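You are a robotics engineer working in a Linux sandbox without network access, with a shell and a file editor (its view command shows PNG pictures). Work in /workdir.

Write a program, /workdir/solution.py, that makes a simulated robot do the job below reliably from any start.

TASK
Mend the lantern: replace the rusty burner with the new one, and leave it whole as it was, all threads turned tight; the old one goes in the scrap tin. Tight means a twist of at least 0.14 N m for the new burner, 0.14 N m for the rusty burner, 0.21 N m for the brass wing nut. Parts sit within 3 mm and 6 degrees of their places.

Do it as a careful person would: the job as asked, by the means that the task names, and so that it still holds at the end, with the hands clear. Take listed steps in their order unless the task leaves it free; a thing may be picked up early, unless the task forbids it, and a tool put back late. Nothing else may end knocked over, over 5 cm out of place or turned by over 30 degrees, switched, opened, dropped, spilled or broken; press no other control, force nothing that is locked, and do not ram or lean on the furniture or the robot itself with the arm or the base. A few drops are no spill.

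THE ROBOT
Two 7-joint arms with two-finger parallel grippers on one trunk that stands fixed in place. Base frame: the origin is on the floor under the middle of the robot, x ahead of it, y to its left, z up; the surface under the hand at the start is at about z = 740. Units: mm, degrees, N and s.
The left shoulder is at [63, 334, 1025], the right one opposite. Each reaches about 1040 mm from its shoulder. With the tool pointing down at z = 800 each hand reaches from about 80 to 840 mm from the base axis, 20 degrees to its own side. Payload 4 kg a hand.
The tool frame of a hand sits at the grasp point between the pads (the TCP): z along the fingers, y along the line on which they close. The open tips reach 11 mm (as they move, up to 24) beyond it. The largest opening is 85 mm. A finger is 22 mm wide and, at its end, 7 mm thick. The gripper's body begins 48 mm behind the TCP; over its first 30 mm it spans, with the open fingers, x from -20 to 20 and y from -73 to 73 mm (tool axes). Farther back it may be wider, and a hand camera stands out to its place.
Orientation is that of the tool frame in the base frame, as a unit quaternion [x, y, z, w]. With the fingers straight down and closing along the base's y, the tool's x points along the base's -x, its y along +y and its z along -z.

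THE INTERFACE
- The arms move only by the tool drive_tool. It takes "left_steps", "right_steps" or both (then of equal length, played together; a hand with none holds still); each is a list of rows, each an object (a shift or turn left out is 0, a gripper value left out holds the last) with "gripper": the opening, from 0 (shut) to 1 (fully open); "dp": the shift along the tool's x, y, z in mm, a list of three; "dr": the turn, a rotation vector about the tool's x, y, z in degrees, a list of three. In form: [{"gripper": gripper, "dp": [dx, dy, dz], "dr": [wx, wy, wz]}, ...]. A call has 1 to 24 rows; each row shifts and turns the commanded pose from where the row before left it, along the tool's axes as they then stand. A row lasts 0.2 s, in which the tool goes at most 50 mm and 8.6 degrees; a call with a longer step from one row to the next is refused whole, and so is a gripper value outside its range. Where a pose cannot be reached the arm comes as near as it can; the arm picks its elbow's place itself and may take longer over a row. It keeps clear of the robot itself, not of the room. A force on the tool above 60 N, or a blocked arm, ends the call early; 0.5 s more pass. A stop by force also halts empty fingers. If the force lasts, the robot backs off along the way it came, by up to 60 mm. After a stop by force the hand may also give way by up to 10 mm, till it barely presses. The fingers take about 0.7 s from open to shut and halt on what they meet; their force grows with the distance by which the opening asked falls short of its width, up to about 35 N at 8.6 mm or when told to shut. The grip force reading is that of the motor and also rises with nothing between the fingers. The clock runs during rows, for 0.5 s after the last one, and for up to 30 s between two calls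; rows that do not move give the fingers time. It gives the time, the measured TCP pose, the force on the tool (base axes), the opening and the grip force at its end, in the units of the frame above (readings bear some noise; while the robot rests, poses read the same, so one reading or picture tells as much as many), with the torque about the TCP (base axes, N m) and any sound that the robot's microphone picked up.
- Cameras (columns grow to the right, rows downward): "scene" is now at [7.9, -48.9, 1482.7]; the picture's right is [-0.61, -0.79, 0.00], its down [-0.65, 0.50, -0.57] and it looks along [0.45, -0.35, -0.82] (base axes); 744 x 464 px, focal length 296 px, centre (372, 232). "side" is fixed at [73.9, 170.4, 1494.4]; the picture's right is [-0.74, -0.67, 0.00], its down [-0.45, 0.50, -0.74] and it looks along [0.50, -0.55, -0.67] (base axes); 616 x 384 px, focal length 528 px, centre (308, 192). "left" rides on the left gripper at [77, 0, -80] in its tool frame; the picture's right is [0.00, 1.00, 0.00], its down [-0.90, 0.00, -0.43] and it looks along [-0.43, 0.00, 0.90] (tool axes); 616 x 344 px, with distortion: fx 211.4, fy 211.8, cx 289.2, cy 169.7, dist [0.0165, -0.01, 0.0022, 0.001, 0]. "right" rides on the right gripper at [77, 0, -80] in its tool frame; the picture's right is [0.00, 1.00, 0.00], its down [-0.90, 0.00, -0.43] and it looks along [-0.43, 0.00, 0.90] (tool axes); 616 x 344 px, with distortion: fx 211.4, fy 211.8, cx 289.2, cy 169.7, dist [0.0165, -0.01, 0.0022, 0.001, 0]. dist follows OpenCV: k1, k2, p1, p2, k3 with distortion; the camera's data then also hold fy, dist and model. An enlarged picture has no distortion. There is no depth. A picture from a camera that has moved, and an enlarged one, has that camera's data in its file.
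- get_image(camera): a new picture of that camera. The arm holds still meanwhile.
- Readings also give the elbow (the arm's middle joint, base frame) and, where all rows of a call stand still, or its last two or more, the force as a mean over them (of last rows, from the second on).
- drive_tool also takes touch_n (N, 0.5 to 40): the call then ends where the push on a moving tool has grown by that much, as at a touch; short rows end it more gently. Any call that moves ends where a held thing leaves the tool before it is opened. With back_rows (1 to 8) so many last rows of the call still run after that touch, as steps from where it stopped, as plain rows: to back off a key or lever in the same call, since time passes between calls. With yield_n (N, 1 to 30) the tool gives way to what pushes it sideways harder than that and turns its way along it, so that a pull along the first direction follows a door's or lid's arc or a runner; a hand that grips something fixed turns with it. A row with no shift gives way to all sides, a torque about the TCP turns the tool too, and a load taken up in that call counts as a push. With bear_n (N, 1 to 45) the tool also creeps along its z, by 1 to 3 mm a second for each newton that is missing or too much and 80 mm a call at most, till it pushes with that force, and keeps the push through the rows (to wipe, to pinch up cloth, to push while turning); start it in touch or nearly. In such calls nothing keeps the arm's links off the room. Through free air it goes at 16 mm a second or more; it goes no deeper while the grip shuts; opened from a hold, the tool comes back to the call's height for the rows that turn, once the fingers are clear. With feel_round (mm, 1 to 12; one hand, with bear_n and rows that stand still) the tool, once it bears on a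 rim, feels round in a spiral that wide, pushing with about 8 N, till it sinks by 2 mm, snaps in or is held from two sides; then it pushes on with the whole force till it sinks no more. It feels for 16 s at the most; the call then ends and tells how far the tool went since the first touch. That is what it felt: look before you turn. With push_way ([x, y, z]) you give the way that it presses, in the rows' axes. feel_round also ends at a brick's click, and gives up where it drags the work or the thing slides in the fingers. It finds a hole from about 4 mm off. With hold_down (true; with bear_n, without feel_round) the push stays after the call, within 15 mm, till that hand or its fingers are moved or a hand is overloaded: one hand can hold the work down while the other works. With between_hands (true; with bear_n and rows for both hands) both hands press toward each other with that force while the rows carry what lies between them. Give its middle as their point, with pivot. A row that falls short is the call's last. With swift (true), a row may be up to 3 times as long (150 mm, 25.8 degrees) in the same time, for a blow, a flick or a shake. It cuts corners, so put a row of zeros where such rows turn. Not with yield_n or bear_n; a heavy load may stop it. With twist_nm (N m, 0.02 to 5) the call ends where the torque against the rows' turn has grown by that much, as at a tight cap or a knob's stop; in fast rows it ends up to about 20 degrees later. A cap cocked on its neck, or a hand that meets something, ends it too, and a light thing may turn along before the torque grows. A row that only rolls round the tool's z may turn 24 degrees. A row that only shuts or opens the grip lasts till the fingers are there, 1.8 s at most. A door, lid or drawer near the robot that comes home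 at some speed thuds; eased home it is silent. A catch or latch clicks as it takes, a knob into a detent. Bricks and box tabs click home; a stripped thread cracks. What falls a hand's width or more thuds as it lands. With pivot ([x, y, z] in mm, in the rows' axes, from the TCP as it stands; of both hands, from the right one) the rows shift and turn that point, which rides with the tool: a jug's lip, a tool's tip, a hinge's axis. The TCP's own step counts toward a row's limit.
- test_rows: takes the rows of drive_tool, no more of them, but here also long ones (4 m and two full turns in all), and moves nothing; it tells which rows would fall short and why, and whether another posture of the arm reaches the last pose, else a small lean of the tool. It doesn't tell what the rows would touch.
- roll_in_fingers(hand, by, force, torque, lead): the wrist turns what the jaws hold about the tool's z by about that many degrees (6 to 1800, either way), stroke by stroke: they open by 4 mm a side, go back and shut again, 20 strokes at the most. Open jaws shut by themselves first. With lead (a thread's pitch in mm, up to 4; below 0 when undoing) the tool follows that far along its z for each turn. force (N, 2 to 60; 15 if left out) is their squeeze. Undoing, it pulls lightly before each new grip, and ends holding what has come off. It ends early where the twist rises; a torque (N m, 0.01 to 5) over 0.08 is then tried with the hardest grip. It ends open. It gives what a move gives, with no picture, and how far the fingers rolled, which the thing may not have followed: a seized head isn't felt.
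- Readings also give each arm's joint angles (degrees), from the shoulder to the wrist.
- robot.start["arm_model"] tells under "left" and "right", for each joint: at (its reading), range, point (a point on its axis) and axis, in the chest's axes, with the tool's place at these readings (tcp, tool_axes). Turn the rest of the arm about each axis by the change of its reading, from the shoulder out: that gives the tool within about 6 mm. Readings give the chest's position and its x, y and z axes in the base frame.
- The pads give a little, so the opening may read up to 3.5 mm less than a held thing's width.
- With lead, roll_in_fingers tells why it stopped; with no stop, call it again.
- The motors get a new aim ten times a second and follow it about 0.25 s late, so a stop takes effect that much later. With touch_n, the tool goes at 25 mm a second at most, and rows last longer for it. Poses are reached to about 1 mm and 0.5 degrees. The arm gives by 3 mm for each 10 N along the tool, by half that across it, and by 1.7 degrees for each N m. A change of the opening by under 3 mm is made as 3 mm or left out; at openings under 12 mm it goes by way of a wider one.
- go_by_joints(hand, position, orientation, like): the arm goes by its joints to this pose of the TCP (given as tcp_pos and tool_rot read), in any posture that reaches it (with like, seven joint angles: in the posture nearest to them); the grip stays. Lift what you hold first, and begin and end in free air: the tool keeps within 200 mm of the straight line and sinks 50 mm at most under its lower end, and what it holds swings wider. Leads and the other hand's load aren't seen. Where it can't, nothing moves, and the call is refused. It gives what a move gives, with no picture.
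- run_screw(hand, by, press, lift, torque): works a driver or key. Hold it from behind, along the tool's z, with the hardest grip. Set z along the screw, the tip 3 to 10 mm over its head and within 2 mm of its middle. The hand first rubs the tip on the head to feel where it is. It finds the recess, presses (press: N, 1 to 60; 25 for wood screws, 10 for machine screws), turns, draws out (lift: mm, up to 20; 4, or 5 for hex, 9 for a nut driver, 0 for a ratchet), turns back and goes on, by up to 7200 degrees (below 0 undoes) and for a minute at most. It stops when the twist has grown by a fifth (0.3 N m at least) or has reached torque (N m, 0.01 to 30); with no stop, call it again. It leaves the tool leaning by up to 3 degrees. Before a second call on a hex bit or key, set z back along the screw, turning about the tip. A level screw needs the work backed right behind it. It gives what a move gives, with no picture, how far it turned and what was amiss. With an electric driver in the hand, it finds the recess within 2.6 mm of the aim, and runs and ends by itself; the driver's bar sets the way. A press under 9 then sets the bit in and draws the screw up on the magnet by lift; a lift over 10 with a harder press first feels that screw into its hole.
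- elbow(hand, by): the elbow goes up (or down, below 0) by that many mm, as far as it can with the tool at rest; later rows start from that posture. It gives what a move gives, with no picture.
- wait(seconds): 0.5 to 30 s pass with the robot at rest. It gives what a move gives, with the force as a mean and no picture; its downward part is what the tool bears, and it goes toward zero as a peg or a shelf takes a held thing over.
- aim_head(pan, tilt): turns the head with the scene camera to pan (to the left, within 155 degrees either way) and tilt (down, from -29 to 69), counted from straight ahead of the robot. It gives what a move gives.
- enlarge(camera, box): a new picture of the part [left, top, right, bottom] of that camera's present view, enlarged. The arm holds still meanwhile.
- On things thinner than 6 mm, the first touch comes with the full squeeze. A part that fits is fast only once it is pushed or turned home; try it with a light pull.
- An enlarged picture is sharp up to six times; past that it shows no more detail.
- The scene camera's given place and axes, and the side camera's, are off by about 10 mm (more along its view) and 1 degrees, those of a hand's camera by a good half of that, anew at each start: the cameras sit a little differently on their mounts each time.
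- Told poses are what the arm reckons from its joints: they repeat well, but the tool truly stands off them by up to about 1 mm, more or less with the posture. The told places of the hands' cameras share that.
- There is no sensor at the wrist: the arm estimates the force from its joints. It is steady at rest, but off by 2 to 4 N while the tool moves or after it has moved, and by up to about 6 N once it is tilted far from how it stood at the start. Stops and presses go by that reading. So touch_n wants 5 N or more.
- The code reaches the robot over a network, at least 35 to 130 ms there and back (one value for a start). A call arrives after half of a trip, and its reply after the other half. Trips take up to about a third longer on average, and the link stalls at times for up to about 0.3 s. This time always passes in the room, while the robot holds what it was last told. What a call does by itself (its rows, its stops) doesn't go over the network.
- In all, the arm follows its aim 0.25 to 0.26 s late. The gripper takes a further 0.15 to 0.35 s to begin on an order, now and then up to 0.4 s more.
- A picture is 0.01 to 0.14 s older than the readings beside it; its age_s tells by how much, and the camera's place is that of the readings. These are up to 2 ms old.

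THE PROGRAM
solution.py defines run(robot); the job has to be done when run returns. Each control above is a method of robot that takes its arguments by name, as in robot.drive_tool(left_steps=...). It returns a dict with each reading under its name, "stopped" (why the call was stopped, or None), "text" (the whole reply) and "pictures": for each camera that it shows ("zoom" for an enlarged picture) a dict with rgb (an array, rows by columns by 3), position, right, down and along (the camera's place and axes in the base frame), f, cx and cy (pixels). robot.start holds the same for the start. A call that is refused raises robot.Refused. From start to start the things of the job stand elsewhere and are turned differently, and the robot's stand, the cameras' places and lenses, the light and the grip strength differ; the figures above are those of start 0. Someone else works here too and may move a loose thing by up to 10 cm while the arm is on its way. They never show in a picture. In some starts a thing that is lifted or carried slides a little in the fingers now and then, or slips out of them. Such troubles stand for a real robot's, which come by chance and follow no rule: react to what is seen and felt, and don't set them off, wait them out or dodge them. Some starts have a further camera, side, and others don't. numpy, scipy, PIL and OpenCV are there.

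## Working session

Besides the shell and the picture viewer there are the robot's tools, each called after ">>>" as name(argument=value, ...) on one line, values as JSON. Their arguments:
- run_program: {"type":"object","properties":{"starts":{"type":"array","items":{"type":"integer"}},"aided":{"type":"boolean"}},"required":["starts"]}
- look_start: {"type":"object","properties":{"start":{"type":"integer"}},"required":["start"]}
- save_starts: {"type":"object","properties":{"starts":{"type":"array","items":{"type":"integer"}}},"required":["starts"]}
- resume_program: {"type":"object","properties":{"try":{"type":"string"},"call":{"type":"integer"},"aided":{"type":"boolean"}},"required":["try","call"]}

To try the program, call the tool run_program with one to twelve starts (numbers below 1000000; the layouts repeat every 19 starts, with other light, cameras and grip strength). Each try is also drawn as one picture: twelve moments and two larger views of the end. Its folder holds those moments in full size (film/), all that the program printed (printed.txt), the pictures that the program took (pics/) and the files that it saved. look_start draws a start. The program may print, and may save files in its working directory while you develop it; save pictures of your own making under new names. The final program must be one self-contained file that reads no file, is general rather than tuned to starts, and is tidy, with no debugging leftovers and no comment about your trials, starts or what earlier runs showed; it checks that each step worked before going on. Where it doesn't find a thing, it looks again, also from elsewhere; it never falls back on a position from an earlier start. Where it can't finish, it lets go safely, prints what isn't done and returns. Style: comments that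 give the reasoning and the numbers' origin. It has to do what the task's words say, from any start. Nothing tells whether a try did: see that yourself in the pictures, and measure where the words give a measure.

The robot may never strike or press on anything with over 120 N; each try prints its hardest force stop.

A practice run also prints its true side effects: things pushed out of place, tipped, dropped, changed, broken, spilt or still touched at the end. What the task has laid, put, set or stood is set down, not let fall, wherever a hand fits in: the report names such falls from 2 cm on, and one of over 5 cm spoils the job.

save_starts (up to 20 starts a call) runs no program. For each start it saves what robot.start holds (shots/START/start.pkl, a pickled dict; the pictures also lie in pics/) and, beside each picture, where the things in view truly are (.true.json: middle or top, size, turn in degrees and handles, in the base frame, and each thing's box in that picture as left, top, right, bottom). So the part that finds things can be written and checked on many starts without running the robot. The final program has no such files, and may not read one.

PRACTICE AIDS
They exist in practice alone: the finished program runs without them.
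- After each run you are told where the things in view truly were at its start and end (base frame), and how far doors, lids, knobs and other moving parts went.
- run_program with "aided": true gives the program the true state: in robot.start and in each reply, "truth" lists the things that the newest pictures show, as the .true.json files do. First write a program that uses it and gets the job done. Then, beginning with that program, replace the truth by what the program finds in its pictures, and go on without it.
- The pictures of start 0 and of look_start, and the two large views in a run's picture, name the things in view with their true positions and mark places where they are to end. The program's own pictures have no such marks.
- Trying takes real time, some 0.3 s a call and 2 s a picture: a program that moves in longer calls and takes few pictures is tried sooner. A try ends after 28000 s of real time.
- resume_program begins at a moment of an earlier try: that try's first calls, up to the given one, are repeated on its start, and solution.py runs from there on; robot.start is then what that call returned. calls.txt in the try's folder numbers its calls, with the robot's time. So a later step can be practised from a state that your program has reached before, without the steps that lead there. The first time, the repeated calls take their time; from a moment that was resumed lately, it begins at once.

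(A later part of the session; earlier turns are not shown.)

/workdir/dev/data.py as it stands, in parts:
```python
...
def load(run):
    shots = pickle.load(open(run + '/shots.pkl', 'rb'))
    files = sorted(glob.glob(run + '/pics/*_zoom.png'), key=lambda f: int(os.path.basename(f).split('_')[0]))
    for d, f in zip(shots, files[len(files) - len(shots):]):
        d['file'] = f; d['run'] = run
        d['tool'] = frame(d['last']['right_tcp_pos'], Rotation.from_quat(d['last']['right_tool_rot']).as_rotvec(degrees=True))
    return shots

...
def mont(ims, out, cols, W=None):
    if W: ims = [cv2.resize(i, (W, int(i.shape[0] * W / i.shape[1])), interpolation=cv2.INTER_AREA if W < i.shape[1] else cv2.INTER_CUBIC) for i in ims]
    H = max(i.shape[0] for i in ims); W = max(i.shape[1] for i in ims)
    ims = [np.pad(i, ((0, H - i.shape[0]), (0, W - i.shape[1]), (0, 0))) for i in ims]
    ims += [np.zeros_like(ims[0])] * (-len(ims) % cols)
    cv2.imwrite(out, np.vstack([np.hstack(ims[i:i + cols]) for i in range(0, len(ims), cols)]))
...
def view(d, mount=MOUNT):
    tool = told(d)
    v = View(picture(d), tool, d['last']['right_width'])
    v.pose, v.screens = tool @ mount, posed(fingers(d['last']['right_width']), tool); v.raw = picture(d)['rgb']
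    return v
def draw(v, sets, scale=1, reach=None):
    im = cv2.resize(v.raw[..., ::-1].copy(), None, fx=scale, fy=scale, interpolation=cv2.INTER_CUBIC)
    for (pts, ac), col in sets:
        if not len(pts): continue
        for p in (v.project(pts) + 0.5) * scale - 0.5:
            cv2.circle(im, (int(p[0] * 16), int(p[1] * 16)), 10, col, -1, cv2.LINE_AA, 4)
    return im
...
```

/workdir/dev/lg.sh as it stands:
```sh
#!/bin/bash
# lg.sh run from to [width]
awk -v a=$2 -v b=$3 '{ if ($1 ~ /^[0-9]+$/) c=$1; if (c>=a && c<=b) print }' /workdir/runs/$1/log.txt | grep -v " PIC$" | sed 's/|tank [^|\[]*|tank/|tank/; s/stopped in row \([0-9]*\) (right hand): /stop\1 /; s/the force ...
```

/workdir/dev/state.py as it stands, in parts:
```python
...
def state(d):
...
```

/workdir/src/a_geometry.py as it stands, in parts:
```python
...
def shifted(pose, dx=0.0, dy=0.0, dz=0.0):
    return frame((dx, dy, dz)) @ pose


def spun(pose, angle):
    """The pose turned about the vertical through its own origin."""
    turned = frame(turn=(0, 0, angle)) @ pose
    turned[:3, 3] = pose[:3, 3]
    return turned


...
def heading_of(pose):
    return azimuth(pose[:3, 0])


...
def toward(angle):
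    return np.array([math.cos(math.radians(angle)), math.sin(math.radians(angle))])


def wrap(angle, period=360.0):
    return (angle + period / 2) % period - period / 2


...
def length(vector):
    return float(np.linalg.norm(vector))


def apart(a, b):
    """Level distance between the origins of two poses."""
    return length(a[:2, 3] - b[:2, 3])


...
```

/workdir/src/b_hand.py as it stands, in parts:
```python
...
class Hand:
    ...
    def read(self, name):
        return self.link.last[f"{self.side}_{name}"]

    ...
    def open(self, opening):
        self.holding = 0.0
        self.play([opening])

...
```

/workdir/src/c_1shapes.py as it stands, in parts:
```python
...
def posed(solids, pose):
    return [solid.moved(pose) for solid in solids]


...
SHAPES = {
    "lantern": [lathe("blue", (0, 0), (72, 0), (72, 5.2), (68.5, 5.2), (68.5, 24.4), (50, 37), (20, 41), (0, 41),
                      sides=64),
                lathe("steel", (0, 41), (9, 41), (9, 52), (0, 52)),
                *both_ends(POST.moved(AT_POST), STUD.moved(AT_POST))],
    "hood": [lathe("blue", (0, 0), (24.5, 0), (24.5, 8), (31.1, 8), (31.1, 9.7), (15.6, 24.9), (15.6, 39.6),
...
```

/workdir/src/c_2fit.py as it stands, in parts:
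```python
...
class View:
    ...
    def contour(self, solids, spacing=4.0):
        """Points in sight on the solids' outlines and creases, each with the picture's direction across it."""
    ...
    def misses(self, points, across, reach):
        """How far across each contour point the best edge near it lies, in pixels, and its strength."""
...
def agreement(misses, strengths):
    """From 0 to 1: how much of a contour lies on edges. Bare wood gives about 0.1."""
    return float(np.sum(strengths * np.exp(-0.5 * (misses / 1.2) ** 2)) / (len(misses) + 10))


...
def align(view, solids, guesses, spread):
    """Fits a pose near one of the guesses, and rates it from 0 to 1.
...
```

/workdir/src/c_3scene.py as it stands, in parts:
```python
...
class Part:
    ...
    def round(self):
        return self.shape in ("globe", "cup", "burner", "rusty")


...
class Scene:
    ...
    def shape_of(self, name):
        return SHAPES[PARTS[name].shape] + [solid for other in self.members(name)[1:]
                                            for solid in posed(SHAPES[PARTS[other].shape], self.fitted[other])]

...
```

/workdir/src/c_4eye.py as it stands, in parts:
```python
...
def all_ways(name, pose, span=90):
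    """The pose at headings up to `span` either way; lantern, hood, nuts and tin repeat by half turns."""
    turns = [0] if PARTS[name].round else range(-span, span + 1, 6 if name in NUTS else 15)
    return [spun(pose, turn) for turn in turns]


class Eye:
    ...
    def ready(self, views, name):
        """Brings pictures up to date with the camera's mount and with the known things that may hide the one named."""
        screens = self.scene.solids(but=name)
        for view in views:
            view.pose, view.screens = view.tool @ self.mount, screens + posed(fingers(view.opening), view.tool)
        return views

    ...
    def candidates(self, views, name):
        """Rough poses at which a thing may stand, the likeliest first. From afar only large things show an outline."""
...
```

```bash
cd /workdir && dev/lg.sh 068_start1201 264 312 200; grep -n "tin" runs/068_start1201/log.txt | grep "# fit" | head -20
```

```text
   # fit scrap/on_bench tin r0.35 at [563.3 -304.7 740.0] d[-0.2 -0.4 0.0 | -0.0 -0.0 0.3] err -0.7 0.3 h0.6 (t0 z0)
   # fit scrap/candidates tin r0.39 at [566.6 -300.8 740.0] d[-1.4 2.2 -0.0 | -0.0 0.0 -40.0] err 2.6 4.2 h-0.0 (t0 z0)
266 t539 scrap/travel R1 [567.0 -300.9 823.4] b50 F[-0 0 -2] Tz-0.03 w33.2 J-14,13,49,36 e-362,1338 L32 |burner 567 -301 813 y38 t1 |tank 511 -102 820 y165 t0 
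   # fit scrap/on_bench tin r0.34 at [563.7 -304.9 740.0] d[0.4 -5.0 0.0 | 0.0 -0.0 0.7] err -0.3 0.1 h0.7 (t0 z0)
   # fit scrap/candidates tin r0.38 at [565.7 -303.2 740.0] d[-2.3 -0.2 0.0 | 0.0 -0.0 -40.2] err 1.7 1.8 h-0.2 (t0 z0)
269 t543 park/set_down/travel R7 [628.4 -217.4 824.2] b1 F[-1 -2 -2] Tz-0.14 w33.2 J-1,1,58,-10 e-276,1302 L32 |burner 628 -218 814 y-11 t1 |tank 511 -102 820 y165 t0 
270 t544 park/set_down/travel R2 [650.0 -189.7 783.8] b-15 F[-1 1 -1] Tz0.05 w33.2 J3,-3,58,-26 e-246,1264 L31 |burner 650 -190 774 y-28 t1 |tank 511 -102 820 y165 t0 
   # fit set_down/in_hand rusty r0.47 at [649.5 -189.8 764.8] d[-0.4 0.6 5.0 | 0.1 0.1 0.0] err -0.5 0.2 h13.0 (t1 z755)
272 t545 scrap/park/set_down R3 [650.2 -190.4 775.3] b-15 F[0 0 -2] Tz0.02 w33.2 J3,-3,57,-26 e-246,1260 L32 |burner 650 -191 765 y-28 t1 |tank 511 -102 820 y165 t0 
273 t547 scrap/park/set_down R7 [650.1 -190.0 769.1] b-15 F[-0 -0 -0] Tz-0.12 w33.2 J3,-3,56,-26 e-245,1257 L32 |burner 650 -190 759 y-28 t0 |tank 511 -102 820 y165 t0 ['stop5 touch
274 t548 set_down/let_go/open R1 [650.3 -190.1 769.2] b-15 F[0 -1 -0] Tz-0.07 w46.4 J3,-3,56,-26 e-245,1257 L32 |burner 650 -190 759 y-28 t0 |tank 511 -102 820 y165 t0 
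275 t549 scrap/park/set_down R3 [649.6 -190.2 811.3] b-15 F[-1 -0 -2] Tz0.03 w46.4 J4,-3,60,-26 e-248,1277 L32 |burner 650 -190 759 y-28 t0 |tank 511 -102 820 y165 t0 
   # fit confirm/on_bench rusty r0.47 at [649.3 -190.3 740.0] d[-0.3 -0.3 0.0 | -0.0 0.0 0.0] err -0.7 -0.3 h13.1 (t0 z740)
277 t551 search/sightings/rise_to R6 [650.5 -189.6 939.7] b-15 F[-0 -1 -2] Tz0.06 w46.4 J4,-3,78,-27 e-257,1317 L32 |burner 650 -190 759 y-28 t0 |tank 511 -102 820 y165 t0 
278 t552 search/sightings/travel R1 [650.6 -189.7 939.6] b-15 F[-1 -0 -2] Tz0.09 w85.2 J4,-3,78,-27 e-257,1317 L32 |burner 650 -190 759 y-28 t0 |tank 511 -102 820 y165 t0 
   # fit sightings/candidates tin r0.48 at [567.1 -306.4 740.0] d[5.1 2.6 -0.0 | 0.0 0.0 -40.2] err 3.1 -1.4 h-0.2 (t0 z0)
280 t554 search/sightings/travel R6 [567.1 -306.6 850.4] b-10 F[0 -0 -2] Tz-0.20 w85.2 J2,-2,52,-11 e-317,1354 L33 |tin 564 -305 757 y140 t0 |tank 511 -102 820 y165 t0 
   # fit sightings/at_rest tin r0.54 at [564.7 -304.2 740.0] d[-3.2 0.2 -0.0 | 0.0 -0.0 0.5] err 0.7 0.8 h0.3 (t0 z0)
   # TROUBLE scrap: ('the scrap tin was not in its place',)
282 t556 recover/let_go/open R1 [566.7 -306.5 849.9] b-10 F[-0 0 -1] Tz-0.19 w85.2 J2,-2,52,-11 e-317,1354 L32 |tin 564 -305 757 y140 t0 |tank 511 -102 820 y165 t0 
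283 t557 recover/clear_of R4 [566.9 -306.9 892.3] b-10 F[0 -0 -3] Tz-0.03 w85.2 J2,-2,58,-12 e-318,1369 L32 |tin 564 -305 757 y140 t0 |tank 511 -102 820 y165 t0 
284 t558 pick_up/lift_elbow Relbow [566.7 -306.5 892.3] b-10 F[0 -0 -3] Tz-0.02 w85.2 J2,-2,58,-12 e-318,1369 L32 |tin 564 -305 757 y140 t0 |tank 511 -102 820 y165 t0 
285 t560 pick_up/travel R6 [649.0 -190.3 809.9] b-15 F[-1 -0 -3] Tz0.00 w50.4 J4,-3,60,-26 e-248,1279 L32 |burner 650 -190 759 y-28 t0 |tank 511 -102 820 y165 t0 
   # fit confirm/on_bench rusty r0.46 at [649.5 -190.1 740.0] d[0.2 0.3 -0.0 | -0.0 0.0 0.0] err -0.5 -0.1 h13.1 (t0 z740)
287 t561 pick_up/close_on R1 [649.3 -190.3 810.1] b-15 F[-1 -0 -2] Tz-0.11 w50.4 J4,-3,60,-26 e-248,1279 L32 |burner 650 -190 759 y-28 t0 |tank 511 -102 820 y165 t0 
288 t563 pick_up/close_on R9 [649.1 -189.8 768.0] b-15 F[1 1 -1] Tz-0.01 w50.4 J4,-4,55,-26 e-244,1259 L32 |burner 650 -190 759 y-28 t0 |tank 511 -102 820 y165 t0 
289 t564 pick_up/close_on/shut R1 [649.3 -189.9 768.1] b-15 F[1 0 -2] Tz-0.11 w33.2 J4,-4,55,-26 e-244,1259 L32 |burner 649 -190 759 y-28 t0 |tank 511 -102 820 y165 t0 
290 t566 pick_up R4 [649.8 -190.0 784.4] b-15 F[1 -1 -2] Tz-0.05 w33.2 J4,-3,57,-26 e-246,1267 L32 |burner 650 -190 776 y-28 t0 |tank 511 -102 820 y165 t0 
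291 t568 scrap/travel R9 [564.9 -304.4 822.6] b50 F[-1 0 -2] Tz-0.15 w33.2 J-14,13,48,37 e-363,1340 L32 |burner 565 -305 814 y37 t0 |tank 511 -102 820 y165 t0 
   # fit scrap/on_bench tin r0.34 at [563.7 -304.7 740.0] d[-0.5 -1.0 0.0 | -0.0 -0.0 0.3] err -0.3 0.3 h0.6 (t0 z0)
   # fit scrap/candidates tin r0.44 at [564.1 -304.7 740.0] d[-3.9 1.3 -0.0 | -0.0 0.0 -39.9] err 0.1 0.3 h0.1 (t0 z0)
294 t570 scrap/travel R1 [563.5 -305.3 822.6] b50 F[-1 1 -2] Tz-0.08 w33.2 J-14,13,48,37 e-363,1341 L32 |burner 564 -306 814 y37 t0 |tank 511 -102 820 y165 t0 
   # fit scrap/on_bench tin r0.35 at [563.4 -304.9 740.0] d[-0.5 -0.6 0.0 | -0.0 -0.0 0.4] err -0.6 0.1 h0.6 (t0 z0)
   # fit scrap/candidates tin r0.39 at [566.8 -300.8 740.0] d[-1.2 2.2 -0.0 | 0.0 0.0 -40.2] err 2.8 4.2 h-0.2 (t0 z0)
297 t573 scrap/travel R1 [566.2 -300.7 822.1] b50 F[-1 -1 -2] Tz0.09 w33.2 J-14,13,48,36 e-360,1339 L32 |burner 566 -301 814 y37 t0 |tank 511 -102 820 y165 t0 
   # fit scrap/on_bench tin r0.34 at [563.6 -304.7 740.0] d[0.1 -5.0 0.0 | -0.0 -0.0 0.9] err -0.4 0.3 h0.7 (t0 z0)
   # fit scrap/candidates tin r0.45 at [563.4 -304.7 740.0] d[-4.6 -1.7 -0.0 | -0.0 0.0 -39.9] err -0.6 0.3 h0.1 (t0 z0)
300 t577 park/set_down/travel R7 [629.2 -217.3 823.2] b1 F[0 1 -3] Tz-0.11 w33.2 J0,1,57,-10 e-273,1302 L32 |burner 629 -218 815 y-11 t0 |tank 511 -102 820 y165 t0 
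301 t578 park/set_down/travel R3 [650.0 -189.7 783.9] b-15 F[-1 -2 -2] Tz-0.06 w33.2 J4,-4,57,-26 e-243,1266 L31 |burner 650 -190 776 y-28 t0 |tank 511 -102 820 y165 t0 
   # fit set_down/in_hand rusty r0.47 at [649.9 -189.8 766.4] d[-0.3 0.6 6.6 | -0.0 0.0 -0.0] err -0.1 0.2 h12.9 (t0 z757)
303 t579 scrap/park/set_down R4 [649.8 -189.7 772.9] b-15 F[-0 -0 -1] Tz0.08 w33.2 J4,-4,56,-26 e-243,1261 L32 |burner 650 -190 764 y-28 t0 |tank 511 -102 820 y165 t0 
304 t581 scrap/park/set_down R7 [649.8 -189.5 767.6] b-15 F[-1 1 -3] Tz0.08 w33.2 J4,-4,55,-26 e-242,1258 L32 |burner 650 -190 759 y-28 t0 |tank 511 -102 820 y165 t0 ['stop7 touch
305 t582 set_down/let_go/open R1 [650.4 -189.9 766.8] b-15 F[-1 0 -2] Tz0.08 w46.4 J4,-4,55,-26 e-242,1257 L32 |burner 650 -190 759 y-28 t0 |tank 511 -102 820 y165 t0 
306 t583 scrap/park/set_down R3 [649.7 -190.5 808.9] b-15 F[-1 1 -3] Tz0.00 w46.4 J4,-4,60,-26 e-246,1278 L31 |burner 650 -190 759 y-28 t0 |tank 511 -102 820 y165 t0 
   # fit confirm/on_bench rusty r0.47 at [650.0 -190.1 740.0] d[0.5 -0.2 -0.0 | 0.0 0.0 0.0] err 0.0 -0.1 h12.9 (t0 z740)
308 t585 search/sightings/rise_to R6 [650.3 -190.1 940.5] b-15 F[-0 1 -2] Tz-0.10 w46.4 J5,-3,77,-26 e-255,1320 L32 |burner 650 -190 759 y-28 t0 |tank 511 -102 820 y165 t0 
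309 t586 search/sightings/travel R1 [650.7 -189.3 939.9] b-15 F[-1 -0 -2] Tz-0.13 w85.2 J5,-3,78,-26 e-255,1317 L32 |burner 650 -190 759 y-28 t0 |tank 511 -102 820 y165 t0 
   # fit sightings/candidates tin r0.48 at [566.9 -306.7 740.0] d[4.9 8.3 -0.0 | 0.0 -0.0 -40.0] err 2.9 -1.7 h-0.0 (t0 z0)
311 t589 search/sightings/travel R7 [566.7 -306.4 850.2] b-10 F[-1 -1 -2] Tz-0.03 w85.2 J3,-2,52,-11 e-315,1355 L32 |tin 564 -305 757 y140 t0 |tank 511 -102 820 y165 t0 
   # fit sightings/at_rest tin r0.56 at [564.4 -304.2 740.0] d[-3.5 0.2 -0.0 | 0.0 -0.0 0.4] err 0.4 0.8 h0.4 (t0 z0)
   # TROUBLE scrap: ('the scrap tin was not in its place',)
54:   # fit survey/candidates tin r0.37 at [563.0 -305.4 740.0] d[1.0 0.6 0.0 | 0.0 -0.0 -33.2] err -1.0 -0.4 h6.8 (t0 z0)
55:   # fit survey/candidates tin r0.50 at [565.7 -304.5 740.0] d[3.7 1.5 -0.0 | -0.0 0.0 -42.0] err 1.7 0.5 h-2.0 (t0 z0)
56:   # fit survey/candidates tin r0.40 at [565.6 -303.6 740.0] d[3.6 2.4 0.0 | -0.0 -0.0 -33.2] err 1.6 1.4 h6.8 (t0 z0)
57:   # fit survey/candidates tin r0.51 at [564.0 -305.4 740.0] d[2.0 0.6 0.0 | -0.0 -0.0 -40.6] err 0.0 -0.4 h-0.6 (t0 z0)
311:   # fit scrap/on_bench tin r0.34 at [563.5 -304.6 740.0] d[-0.9 0.3 0.0 | -0.0 -0.0 1.2] err -0.5 0.4 h0.6 (t0 z0)
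313:   # fit scrap/candidates tin r0.45 at [563.7 -304.4 740.0] d[-4.3 1.6 -0.0 | -0.0 0.0 -39.7] err -0.3 0.6 h0.3 (t0 z0)
316:   # fit scrap/on_bench tin r0.35 at [563.3 -304.7 740.0] d[-0.2 -0.4 0.0 | -0.0 -0.0 0.3] err -0.7 0.3 h0.6 (t0 z0)
318:   # fit scrap/candidates tin r0.39 at [566.6 -300.8 740.0] d[-1.4 2.2 -0.0 | -0.0 0.0 -40.0] err 2.6 4.2 h-0.0 (t0 z0)
321:   # fit scrap/on_bench tin r0.34 at [563.7 -304.9 740.0] d[0.4 -5.0 0.0 | 0.0 -0.0 0.7] err -0.3 0.1 h0.7 (t0 z0)
323:   # fit scrap/candidates tin r0.38 at [565.7 -303.2 740.0] d[-2.3 -0.2 0.0 | 0.0 -0.0 -40.2] err 1.7 1.8 h-0.2 (t0 z0)
337:   # fit sightings/candidates tin r0.48 at [567.1 -306.4 740.0] d[5.1 2.6 -0.0 | 0.0 0.0 -40.2] err 3.1 -1.4 h-0.2 (t0 z0)
340:   # fit sightings/at_rest tin r0.54 at [564.7 -304.2 740.0] d[-3.2 0.2 -0.0 | 0.0 -0.0 0.5] err 0.7 0.8 h0.3 (t0 z0)
354:   # fit scrap/on_bench tin r0.34 at [563.7 -304.7 740.0] d[-0.5 -1.0 0.0 | -0.0 -0.0 0.3] err -0.3 0.3 h0.6 (t0 z0)
356:   # fit scrap/candidates tin r0.44 at [564.1 -304.7 740.0] d[-3.9 1.3 -0.0 | -0.0 0.0 -39.9] err 0.1 0.3 h0.1 (t0 z0)
359:   # fit scrap/on_bench tin r0.35 at [563.4 -304.9 740.0] d[-0.5 -0.6 0.0 | -0.0 -0.0 0.4] err -0.6 0.1 h0.6 (t0 z0)
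361:   # fit scrap/candidates tin r0.39 at [566.8 -300.8 740.0] d[-1.2 2.2 -0.0 | 0.0 0.0 -40.2] err 2.8 4.2 h-0.2 (t0 z0)
364:   # fit scrap/on_bench tin r0.34 at [563.6 -304.7 740.0] d[0.1 -5.0 0.0 | -0.0 -0.0 0.9] err -0.4 0.3 h0.7 (t0 z0)
366:   # fit scrap/candidates tin r0.45 at [563.4 -304.7 740.0] d[-4.6 -1.7 -0.0 | -0.0 0.0 -39.9] err -0.6 0.3 h0.1 (t0 z0)
380:   # fit sightings/candidates tin r0.48 at [566.9 -306.7 740.0] d[4.9 8.3 -0.0 | 0.0 -0.0 -40.0] err 2.9 -1.7 h-0.0 (t0 z0)
383:   # fit sightings/at_rest tin r0.56 at [564.4 -304.2 740.0] d[-3.5 0.2 -0.0 | 0.0 -0.0 0.4] err 0.4 0.8 h0.4 (t0 z0)
```

```bash
cd /workdir && cat tmp/v.py; cat dev/ratings.py; cat dev/state.py; cat tmp/tin.py
```

```text
import sys
exec(open('/workdir/dev/data.py').read())
ims=[]
for a in sys.argv[1:]:
    run,call=a.split(':')
    shots=load('runs/'+run)
    d=min([d for d in shots if d['call']>=int(call)],key=lambda d:d['call'])
    im=cv2.imread(d['file'])
    cv2.putText(im,'%s %d %s'%(run,d['call'],d['where'][-30:]),(4,14),0,0.5,(0,255,255),1)
    ims.append(im)
    print(run,d['call'],[(t['name'].split()[-1],[round(x) for x in t['centre']],t['tilt']) for t in d['truth'] or [] if 'centre' in t and t['tilt']>3])
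mont(ims,'tmp/a.png',3,520)
import sys,glob,re,collections,numpy as np
R=collections.defaultdict(list)
for pat in sys.argv[1:]:
  for f in sorted(glob.glob('/workdir/runs/%s*/log.txt'%pat)):
    for l in open(f):
        m=re.match(r'\s+# fit (\S+) (.*?) r(\d\.\d+)',l)
        if m: R[(m[1],m[2].split()[-1])].append(float(m[3]))
for k in sorted(R): a=np.sort(R[k]); print('%-32s %-8s n%3d low %s med %.2f'%(*k,len(a),' '.join('%.2f'%x for x in a[:5]),np.median(a)))
exec(open('/workdir/dev/data.py').read())
import time
class H: pass
def state(d):
    s=Scene.__new__(Scene)
    s.at,s.fitted,s.load,s.in_hand,s.hold=dict(d['at']),dict(d['fitted']),d['load'],d['in_hand'],d['hold']
    s.left,s.right=H(),H()
    for h,n in ((s.left,'left'),(s.right,'right')):
        h.pose=frame(d['last'][n+'_tcp_pos'],Rotation.from_quat(d['last'][n+'_tool_rot']).as_rotvec(degrees=True)); h.width=d['last'][n+'_width']
    e=Eye.__new__(Eye); e.scene=s; e.mount=d['mount']
    for k in ('wood','bare','clear'): setattr(e,k,d['more']['eye.'+k])
    return s,e
def groups(run,a,b):
    sh=[d for d in load('runs/'+run) if a<=d['call']<=b]
    i=0
    while i<len(sh):
        d=sh[i]
        if d['where'].endswith('look_round'): yield sh[i:i+4]; i+=4
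        else:
            if d['where'].endswith('sightings'): yield [d]
            i+=1
def job_at(d):
    s=Job.__new__(Job)
    s.at,s.fitted,s.load,s.in_hand,s.hold=dict(d['at']),dict(d['fitted']),d['load'],d['in_hand'],d['hold']
    class L: pass
    link=L(); link.last=d['last']; link.robot=L(); link.robot.start={'chest position':[0,0,1025],'arm_model':{s:{'point':[0,[63,y,0]]} for s,y in (('left',334),('right',-334))}}
    s.left,s.right=Hand(link,'left'),Hand(link,'right')
    s.right.shoulder=np.array([63,-334,1025.]); s.left.shoulder=np.array([63,334,1025.])
    e=Eye.__new__(Eye); e.scene=s; e.mount=d['mount']; e.hand=s.right
    for k in ('wood','bare','clear'): setattr(e,k,d['more']['eye.'+k])
    s.eye=e; s.work=d['more']['work']; s.home=d['more']['home']; s.engaged=d['more']['engaged']
    return s
def layouts(where='take_off'):
    import re
    out={}
    for r in sorted(glob.glob('runs/04[189]_*')+glob.glob('runs/05*'),reverse=True):
        k=int(r.split('start')[1])%19
        if k in out or not os.path.exists(r+'/shots.pkl'): continue
        for d in pickle.load(open(r+'/shots.pkl','rb')):
            if where in d['where'] and d['hold'] is not None and 'eye.bare' in d['more']:
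                out[k]=d; break
    return dict(sorted(out.items()))
exec(open('/workdir/dev/state.py').read())
ims=[]
for run,calls in (('056_start85',(278,310,318,326)),('056_start83',(279,310,318,326))):
    sh=[d for d in load('runs/'+run) if d['call']>=calls[0] and d['where'].endswith(('sightings','look_round'))][:4]
    for d in sh[:1]+sh[2:3]:
        s,e=state(d); v=view(d,d['mount']); e.ready([v],'rusty')
        p=v.project(s.at['tin'][:3,3]).astype(int); r=int(v.f*100/v.local(s.at['tin'][:3,3])[2])
        crop=lambda im:cv2.resize(np.pad(im,((300,300),(300,300),(0,0)))[p[1]-r+300:p[1]+r+300,p[0]-r+300:p[0]+r+300],(330,330),interpolation=cv2.INTER_NEAREST)
        near=np.argmin([np.sum((v.tint-e.wood-t)**2,axis=2) for t in TINTS.values()],axis=0)
        pal=np.uint8([(120,160,190),(255,0,0),(200,200,200),(255,255,150),(0,255,255),(0,100,0),(0,0,255)])
        ims+=[crop(v.raw[...,::-1]),crop(pal[near])]
        t=true(d,'rusty'); q=v.project(t[:3,3]+(0,0,15)).astype(int)
        print(run,d['call'],v.size,np.round(np.median((v.tint-e.wood)[q[1]-4:q[1]+5,q[0]-4:q[0]+5].reshape(-1,2),axis=0),2))
mont(ims,'tmp/a.png',4)
```

```bash
cd /workdir && cat dev/data.py; python dev/ratings.py 059 060 065 068 | grep -v candidates; python tmp/v.py 068_start1201:261 068_start1201:281 060_start132:280
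```

```text
import sys, glob, pickle, os
import numpy as np, cv2
os.chdir('/workdir')
for f in ['src/a_geometry.py', 'src/b_hand.py'] + sorted(glob.glob('src/c_*.py')) + ['src/d_job.py']:
    exec(compile(open(f).read(), f, 'exec'), globals())
TN = {"nut": "wing nut", "hood": "lantern hood", "globe": "glass globe", "cup": "globe cup", "rusty": "rusty burner",
      "burner": "new burner", "lantern": "lantern tank", "tin": "scrap tin"}

def load(run):
    shots = pickle.load(open(run + '/shots.pkl', 'rb'))
    files = sorted(glob.glob(run + '/pics/*_zoom.png'), key=lambda f: int(os.path.basename(f).split('_')[0]))
    for d, f in zip(shots, files[len(files) - len(shots):]):
        d['file'] = f; d['run'] = run
        d['tool'] = frame(d['last']['right_tcp_pos'], Rotation.from_quat(d['last']['right_tool_rot']).as_rotvec(degrees=True))
    return shots

def picture(d):
    return dict(d['cam'], rgb=cv2.imread(d['file'])[..., ::-1].copy())

def trues(d, shape):
    return [upright(t['centre'], t['yaw'], t['foot_top_z'][0]) for t in d['truth'] or [] if TN[shape] in t['name'] and 'centre' in t]

def true(d, shape, near=None):
    c = trues(d, shape)
    if not c: return None
    if near is not None:
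        c.sort(key=lambda p: apart(p, near))
        return spun(c[0], 180 * round((heading_of(near) - heading_of(c[0])) / 180))
    return c[0]

def mont(ims, out, cols, W=None):
    if W: ims = [cv2.resize(i, (W, int(i.shape[0] * W / i.shape[1])), interpolation=cv2.INTER_AREA if W < i.shape[1] else cv2.INTER_CUBIC) for i in ims]
    H = max(i.shape[0] for i in ims); W = max(i.shape[1] for i in ims)
    ims = [np.pad(i, ((0, H - i.shape[0]), (0, W - i.shape[1]), (0, 0))) for i in ims]
    ims += [np.zeros_like(ims[0])] * (-len(ims) % cols)
    cv2.imwrite(out, np.vstack([np.hstack(ims[i:i + cols]) for i in range(0, len(ims), cols)]))
RUNS = sorted(glob.glob('runs/031_*') + glob.glob('runs/034_*'))
MOUNT = frame((77, 0, -80), (-19.97, -19.99, 88.3))
def told(d):
    c = d['cam']; C = np.eye(4)
    C[:3, :3] = Rotation.from_matrix(np.column_stack([c['right'], c['down'], c['along']])).as_matrix()
    tool = C @ np.linalg.inv(MOUNT); tool[:3, 3] = d['last']['right_tcp_pos']
    return tool
def view(d, mount=MOUNT):
    tool = told(d)
    v = View(picture(d), tool, d['last']['right_width'])
    v.pose, v.screens = tool @ mount, posed(fingers(d['last']['right_width']), tool); v.raw = picture(d)['rgb']
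    return v
def draw(v, sets, scale=1, reach=None):
    im = cv2.resize(v.raw[..., ::-1].copy(), None, fx=scale, fy=scale, interpolation=cv2.INTER_CUBIC)
    for (pts, ac), col in sets:
        if not len(pts): continue
        for p in (v.project(pts) + 0.5) * scale - 0.5:
            cv2.circle(im, (int(p[0] * 16), int(p[1] * 16)), 10, col, -1, cv2.LINE_AA, 4)
    return im
def whole(pose, names=('near nut', 'far nut', 'hood', 'globe', 'cup', 'rusty')):
    return posed(SHAPES['lantern'] + [s for n in names for s in posed(SHAPES[PARTS[n].shape], frame(PARTS[n].seat))], pose)
calibrate_on/calibrate           None     n240 low 0.24 0.25 0.26 0.27 0.27 med 0.44
confirm/on_bench                 cup      n 60 low 0.43 0.44 0.46 0.47 0.47 med 0.51
confirm/on_bench                 globe    n 64 low 0.10 0.37 0.39 0.39 0.39 med 0.42
confirm/on_bench                 hood     n 65 low 0.11 0.18 0.19 0.63 0.63 med 0.66
confirm/on_bench                 lantern  n121 low 0.50 0.53 0.53 0.55 0.55 med 0.59
confirm/on_bench                 new      n 95 low 0.47 0.48 0.49 0.50 0.50 med 0.55
confirm/on_bench                 nut      n128 low 0.05 0.07 0.52 0.53 0.57 med 0.62
confirm/on_bench                 rusty    n 40 low 0.42 0.43 0.43 0.45 0.45 med 0.46
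measure_lantern/on_bench         lantern  n732 low 0.45 0.47 0.49 0.49 0.49 med 0.57
put_on/in_hand                   cup      n 30 low 0.51 0.52 0.52 0.52 0.53 med 0.54
put_on/in_hand                   globe    n 30 low 0.42 0.43 0.43 0.44 0.44 med 0.46
put_on/in_hand                   hood     n 31 low 0.53 0.53 0.53 0.54 0.54 med 0.56
put_on/in_hand                   new      n 30 low 0.53 0.54 0.54 0.54 0.54 med 0.55
put_on/in_hand                   nut      n 62 low 0.38 0.52 0.53 0.54 0.54 med 0.57
put_on/seat                      lantern  n245 low 0.37 0.38 0.38 0.38 0.39 med 0.54
recover/on_lantern               cup      n  1 low 0.55 med 0.55
recover/on_lantern               globe    n  1 low 0.43 med 0.43
recover/on_lantern               nut      n  3 low 0.24 0.57 0.59 med 0.57
refit/on_lantern                 cup      n 30 low 0.46 0.47 0.48 0.49 0.49 med 0.53
refit/on_lantern                 globe    n 30 low 0.37 0.39 0.41 0.43 0.43 med 0.45
refit/on_lantern                 hood     n 30 low 0.53 0.54 0.54 0.55 0.55 med 0.57
refit/on_lantern                 new      n 30 low 0.52 0.52 0.53 0.54 0.54 med 0.55
refit/on_lantern                 nut      n 60 low 0.55 0.55 0.56 0.56 0.56 med 0.58
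scrap/on_bench                   tin      n 47 low 0.33 0.33 0.33 0.34 0.34 med 0.37
set_down/in_hand                 cup      n 30 low 0.46 0.46 0.46 0.46 0.47 med 0.49
set_down/in_hand                 globe    n 30 low 0.31 0.32 0.43 0.44 0.44 med 0.47
set_down/in_hand                 hood     n 30 low 0.57 0.58 0.59 0.59 0.59 med 0.62
set_down/in_hand                 new      n 32 low 0.40 0.48 0.49 0.52 0.52 med 0.57
set_down/in_hand                 nut      n 61 low 0.50 0.52 0.54 0.54 0.54 med 0.56
set_down/in_hand                 rusty    n 35 low 0.40 0.42 0.42 0.42 0.43 med 0.45
shed_cup/cup_rises               None     n 62 low 0.21 0.27 0.27 0.28 0.28 med 0.37
sightings/at_rest                globe    n  4 low 0.21 0.29 0.41 0.44 med 0.35
sightings/at_rest                hood     n 18 low 0.20 0.20 0.20 0.21 0.22 med 0.26
sightings/at_rest                lantern  n  1 low 0.63 med 0.63
sightings/at_rest                new      n  9 low 0.23 0.24 0.25 0.26 0.26 med 0.26
sightings/at_rest                nut      n 35 low 0.18 0.18 0.19 0.19 0.20 med 0.24
sightings/at_rest                tin      n  6 low 0.47 0.47 0.54 0.54 0.55 med 0.54
take_off/on_lantern              cup      n 31 low 0.44 0.46 0.46 0.47 0.49 med 0.52
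take_off/on_lantern              globe    n 31 low 0.41 0.41 0.42 0.42 0.42 med 0.45
take_off/on_lantern              hood     n 30 low 0.54 0.55 0.55 0.55 0.55 med 0.57
take_off/on_lantern              nut      n 62 low 0.57 0.58 0.58 0.60 0.60 med 0.64
take_off/on_lantern              rusty    n 30 low 0.47 0.47 0.47 0.47 0.47 med 0.49
tend/turn_over                   nut      n  1 low 0.40 med 0.40
068_start1201 261 []
068_start1201 281 []
060_start132 280 []
```

View /workdir/tmp/a.png

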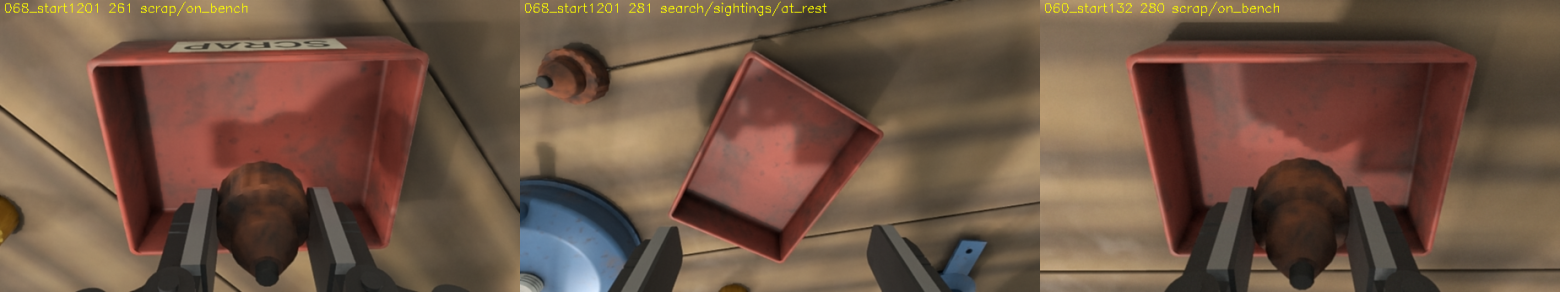

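```bash
cd /workdir && cat > tmp/tin2.py <<'EOF'
exec(open('/workdir/dev/state.py').read())
rng=np.random.default_rng(0)
good,bad=[],[]
ims=[]
for run in sorted(glob.glob('runs/059_*')+glob.glob('runs/06[0158]_*')):
    if not os.path.exists(run+'/shots.pkl'): continue
    for d in [d for d in load(run) if d['where'].endswith('scrap/on_bench')][:1]:
        s,e=state(d); v=view(d,d['mount']); e.ready([v],'tin')
        p0=s.at['tin']
        p,r=align(v,SHAPES['tin'],all_ways('tin',p0,15),(3,3,0,0,0,3)); good.append(r)
        if len(ims)<4: ims.append(draw(v,[(v.contour(posed(SHAPES['tin'],p)),(0,255,0))],2))
        for k in range(8):
            g=spun(shifted(p,*(rng.uniform(10,100)*toward(rng.uniform(0,360)))),rng.choice([0,0,rng.uniform(-40,40)]))
            q,r2=align(v,SHAPES['tin'],all_ways('tin',g,15),(3,3,0,0,0,3))
            bad.append((r2,apart(q,p),abs(wrap(heading_of(q)-heading_of(p),180))))
print(np.sort(good).round(2))
bad=np.array(bad)
for lo,hi in ((0,3),(3,10),(10,20),(20,40),(40,200)):
    b=bad[(bad[:,1]>=lo)&(bad[:,1]<hi)]; print(lo,hi,len(b),np.sort(b[:,0])[-6:].round(2))
mont(ims,'tmp/a.png',2,760)
EOF
python tmp/tin2.py
```

```text
[0.34 0.35 0.35 0.36 0.36 0.36 0.36 0.37 0.37 0.37 0.37 0.37 0.37 0.37
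 0.37 0.37 0.38 0.38 0.38 0.39 0.39 0.39 0.39 0.4  0.4  0.4  0.4  0.41
 0.41 0.41 0.41 0.41 0.41 0.41 0.42 0.42 0.44]
0 3 6 [0.28 0.33 0.35 0.35 0.37 0.38]
3 10 9 [0.23 0.28 0.33 0.34 0.36 0.36]
10 20 29 [0.29 0.3  0.31 0.31 0.32 0.33]
20 40 47 [0.27 0.27 0.27 0.28 0.28 0.3 ]
40 200 205 [0.27 0.29 0.31 0.33 0.35 0.38]
```

View /workdir/tmp/a.png

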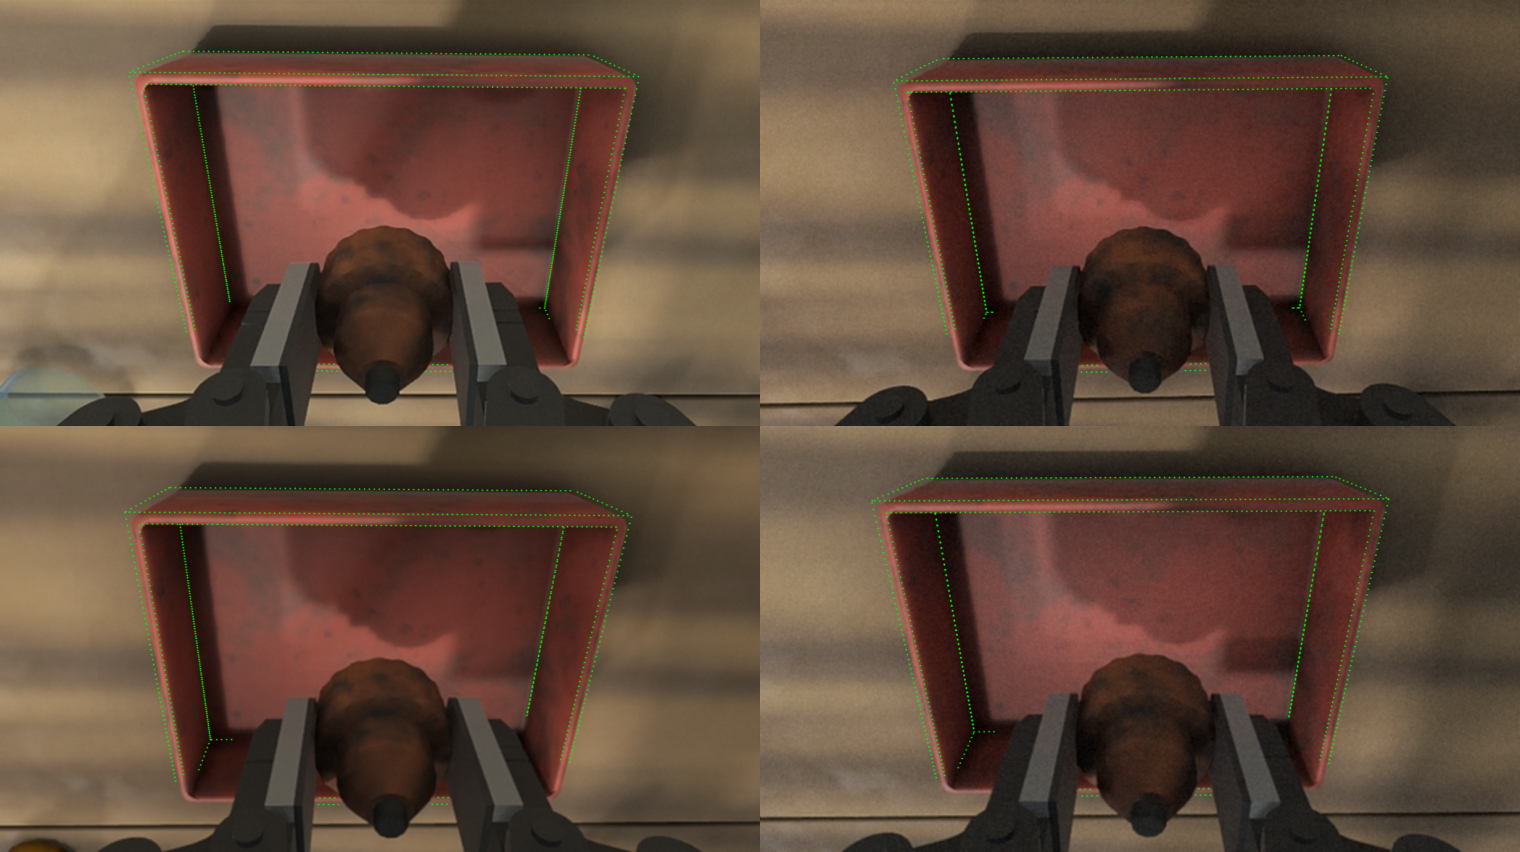

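```bash
cd /workdir && cat > tmp/tin3.py <<'EOF'
exec(open('/workdir/dev/state.py').read())
out=[]
for run in sorted(glob.glob('runs/05[5-9]_*')+glob.glob('runs/06[0158]_*')):
    if not os.path.exists(run+'/shots.pkl'): continue
    sh=load(run)
    for d in [d for d in sh if d['where'].endswith('scrap/on_bench')][:1]+[d for d in sh if d['where'].endswith('scrap')][:6]:
        if 'eye.bare' not in d['more']: continue
        s,e=state(d); v=view(d,d['mount'])
        t=[x for x in d['truth'] or [] if 'tin' in x['name']]
        if not t: continue
        t=t[0]; c=t.get('centre',t.get('top'))
        p=next(e.candidates([v],'tin'),None)
        out.append((run[5:],d['call'],d['where'][-8:],None if p is None else (round(length(p[:2,3]-c[:2]),1),round(wrap(heading_of(p)-t['yaw'],180),1)),round(length(s.at['tin'][:2,3]-c[:2]),1),round(wrap(heading_of(s.at['tin'])-t['yaw'],180),1)))
print(len(out),'none:',[o for o in out if o[3] is None])
for o in sorted([o for o in out if o[3]],key=lambda o:-o[3][0])[:8]: print(o)
print('heading',sorted(abs(o[3][1]) for o in out if o[3])[-6:])
print('believed',sorted(o[4] for o in out)[-8:],sorted(abs(o[5]) for o in out)[-8:])
EOF
python tmp/tin3.py; cat > tmp/low.py <<'EOF'
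import sys,glob,re
key=sys.argv[1]; out=[]
for pat in sys.argv[2:]:
  for f in sorted(glob.glob('/workdir/runs/%s*/log.txt'%pat)):
    last=''
    for l in open(f):
        if l[0].isdigit(): last=l.strip()[:60]
        m=re.match(r'\s+# fit (\S+) (.*?) r(\d\.\d+)',l)
        if m and key in m[1]+' '+m[2]: out.append((float(m[3]),f.split('/')[-2],last,l.strip()[-48:]))
for o in sorted(out)[:12]: print(*o)
EOF
python tmp/low.py measure_lantern 059 060 061 065 068
```

```text
66 none: []
('068_start1201', 265, 'scrap', (5.0, -0.1), 0.6, 0.3)
('068_start1201', 296, 'scrap', (5.0, -0.2), 0.3, 0.1)
('065_start145', 320, 'on_bench', (3.2, 2.2), 2.6, -0.1)
('068_start1201', 261, 'on_bench', (2.5, -0.1), 0.4, -0.6)
('068_start1201', 268, 'scrap', (2.4, -0.2), 5.0, -0.0)
('060_start127', 270, 'on_bench', (2.3, -0.2), 2.2, -0.3)
('065_start147', 262, 'on_bench', (2.3, 0.2), 2.6, 0.1)
('059_start119', 274, 'on_bench', (1.7, -0.5), 2.2, 0.2)
heading [0.6, 0.7, 0.7, 1.1, 2.1, 2.2]
believed [3.2, 3.4, 3.4, 4.4, 5.0, 5.0, 19.2, 19.2] [0.6, 0.6, 0.6, 0.6, 0.9, 1.1, 2.3, 2.3]
0.45 065_start147 435 refit/measure_lantern/on_bench PIC  0.0 | 0.0 -0.0 -1.3] err 0.5 0.1 h0.9 (t0 z740)
0.47 068_start1201 537 go_over/measure_lantern/on_bench PIC  -0.0 | 0.0 0.0 0.0] err 0.3 -1.0 h0.5 (t0 z740)
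0.49 059_start124 433 keep_hold/measure_lantern/on_bench PIC .0 | -0.0 0.0 -0.2] err 0.3 -1.1 h-0.9 (t0 z740)
0.49 059_start124 476 refit/measure_lantern/on_bench PIC 0 | -0.0 0.0 -0.7] err -1.0 -1.1 h-0.6 (t0 z740)
0.49 059_start124 522 refit/measure_lantern/on_bench PIC 0 | -0.0 0.0 -0.0] err -0.3 -0.2 h-0.4 (t0 z740)
0.5 059_start116 428 refit/measure_lantern/on_bench PIC .0 | -0.0 0.0 -1.6] err 0.6 -0.3 h-0.0 (t0 z740)
0.5 059_start118 428 refit/measure_lantern/on_bench PIC 2 0.0 | 0.0 0.0 -1.9] err 0.9 0.0 h0.5 (t0 z740)
0.5 059_start121 384 go_over/measure_lantern/on_bench PIC .0 | -0.0 -0.0 -0.0] err 0.7 0.6 h-0.1 (t0 z740)
0.5 060_start130 447 refit/measure_lantern/on_bench PIC 0.0 | -0.0 0.0 -0.7] err 0.1 0.6 h-0.4 (t0 z740)
0.5 065_start147 582 refit/measure_lantern/on_bench PIC 0.0 | 0.0 -0.0 1.2] err -0.9 0.4 h-0.1 (t0 z740)
0.5 065_start150 379 hold_down/measure_lantern/on_bench PIC .0 | -0.0 0.0 -0.0] err 0.8 -0.2 h-0.4 (t0 z740)
0.5 065_start150 429 refit/measure_lantern/on_bench PIC 0.0 | -0.0 0.0 -0.6] err 1.7 0.0 h-0.2 (t0 z740)
```

```bash
cd /workdir && cat > tmp/cal3.py <<'EOF'
exec(open('/workdir/dev/state.py').read())
out=[]
for run in sorted(glob.glob('runs/05[5-9]_*')+glob.glob('runs/06[0158]_*')):
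    if not os.path.exists(run+'/shots.pkl'): continue
    sh=load(run)
    idx=[i for i,d in enumerate(sh) if 'calibrate_on' in d['where']]
    if not idx or idx[-1]+1>=len(sh): continue
    nxt=sh[idx[-1]+1]
    if 'eye.bare' not in nxt['more'] or 'lantern' not in nxt['at']: continue
    s,e=state(nxt); r=[]
    for i in idx[-4:]:
        v=view(sh[i],nxt['mount']); e.ready([v],'lantern')
        pts,ac=v.contour(posed(s.shape_of('lantern'),s.at['lantern']))
        r.append(agreement(*v.misses(pts,ac,2)))
    out.append((round(min(r),2),run[5:],len(idx)))
print(len(out),sorted(out)[:8],np.median([o[0] for o in out]))
EOF
python tmp/cal3.py; cat dev/ed.py
```

```text
58 [(0.51, '055_start74', 4), (0.51, '060_start131', 4), (0.52, '055_start73', 4), (0.52, '055_start78', 4), (0.53, '059_start121', 4), (0.53, '060_start132', 4), (0.53, '061_start137', 4), (0.53, '065_start148', 4)] 0.55
def sub(f, a, b, n=1):
    s=open(f).read()
    assert s.count(a)>=1, (f,a)
    assert n==0 or s.count(a)==n, (f,a,s.count(a))
    open(f,'w').write(s.replace(a,b))
def cut(f,a,b,new):
    s=open(f).read()
    i=s.index(a); j=s.index(b,i) if b else len(s)
    open(f,'w').write(s[:i]+new+s[j:])
G,H,P,F,S,E,J=['/workdir/src/'+x for x in ('a_geometry.py','b_hand.py','c_1shapes.py','c_2fit.py','c_3scene.py','c_4eye.py','d_job.py')]
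```

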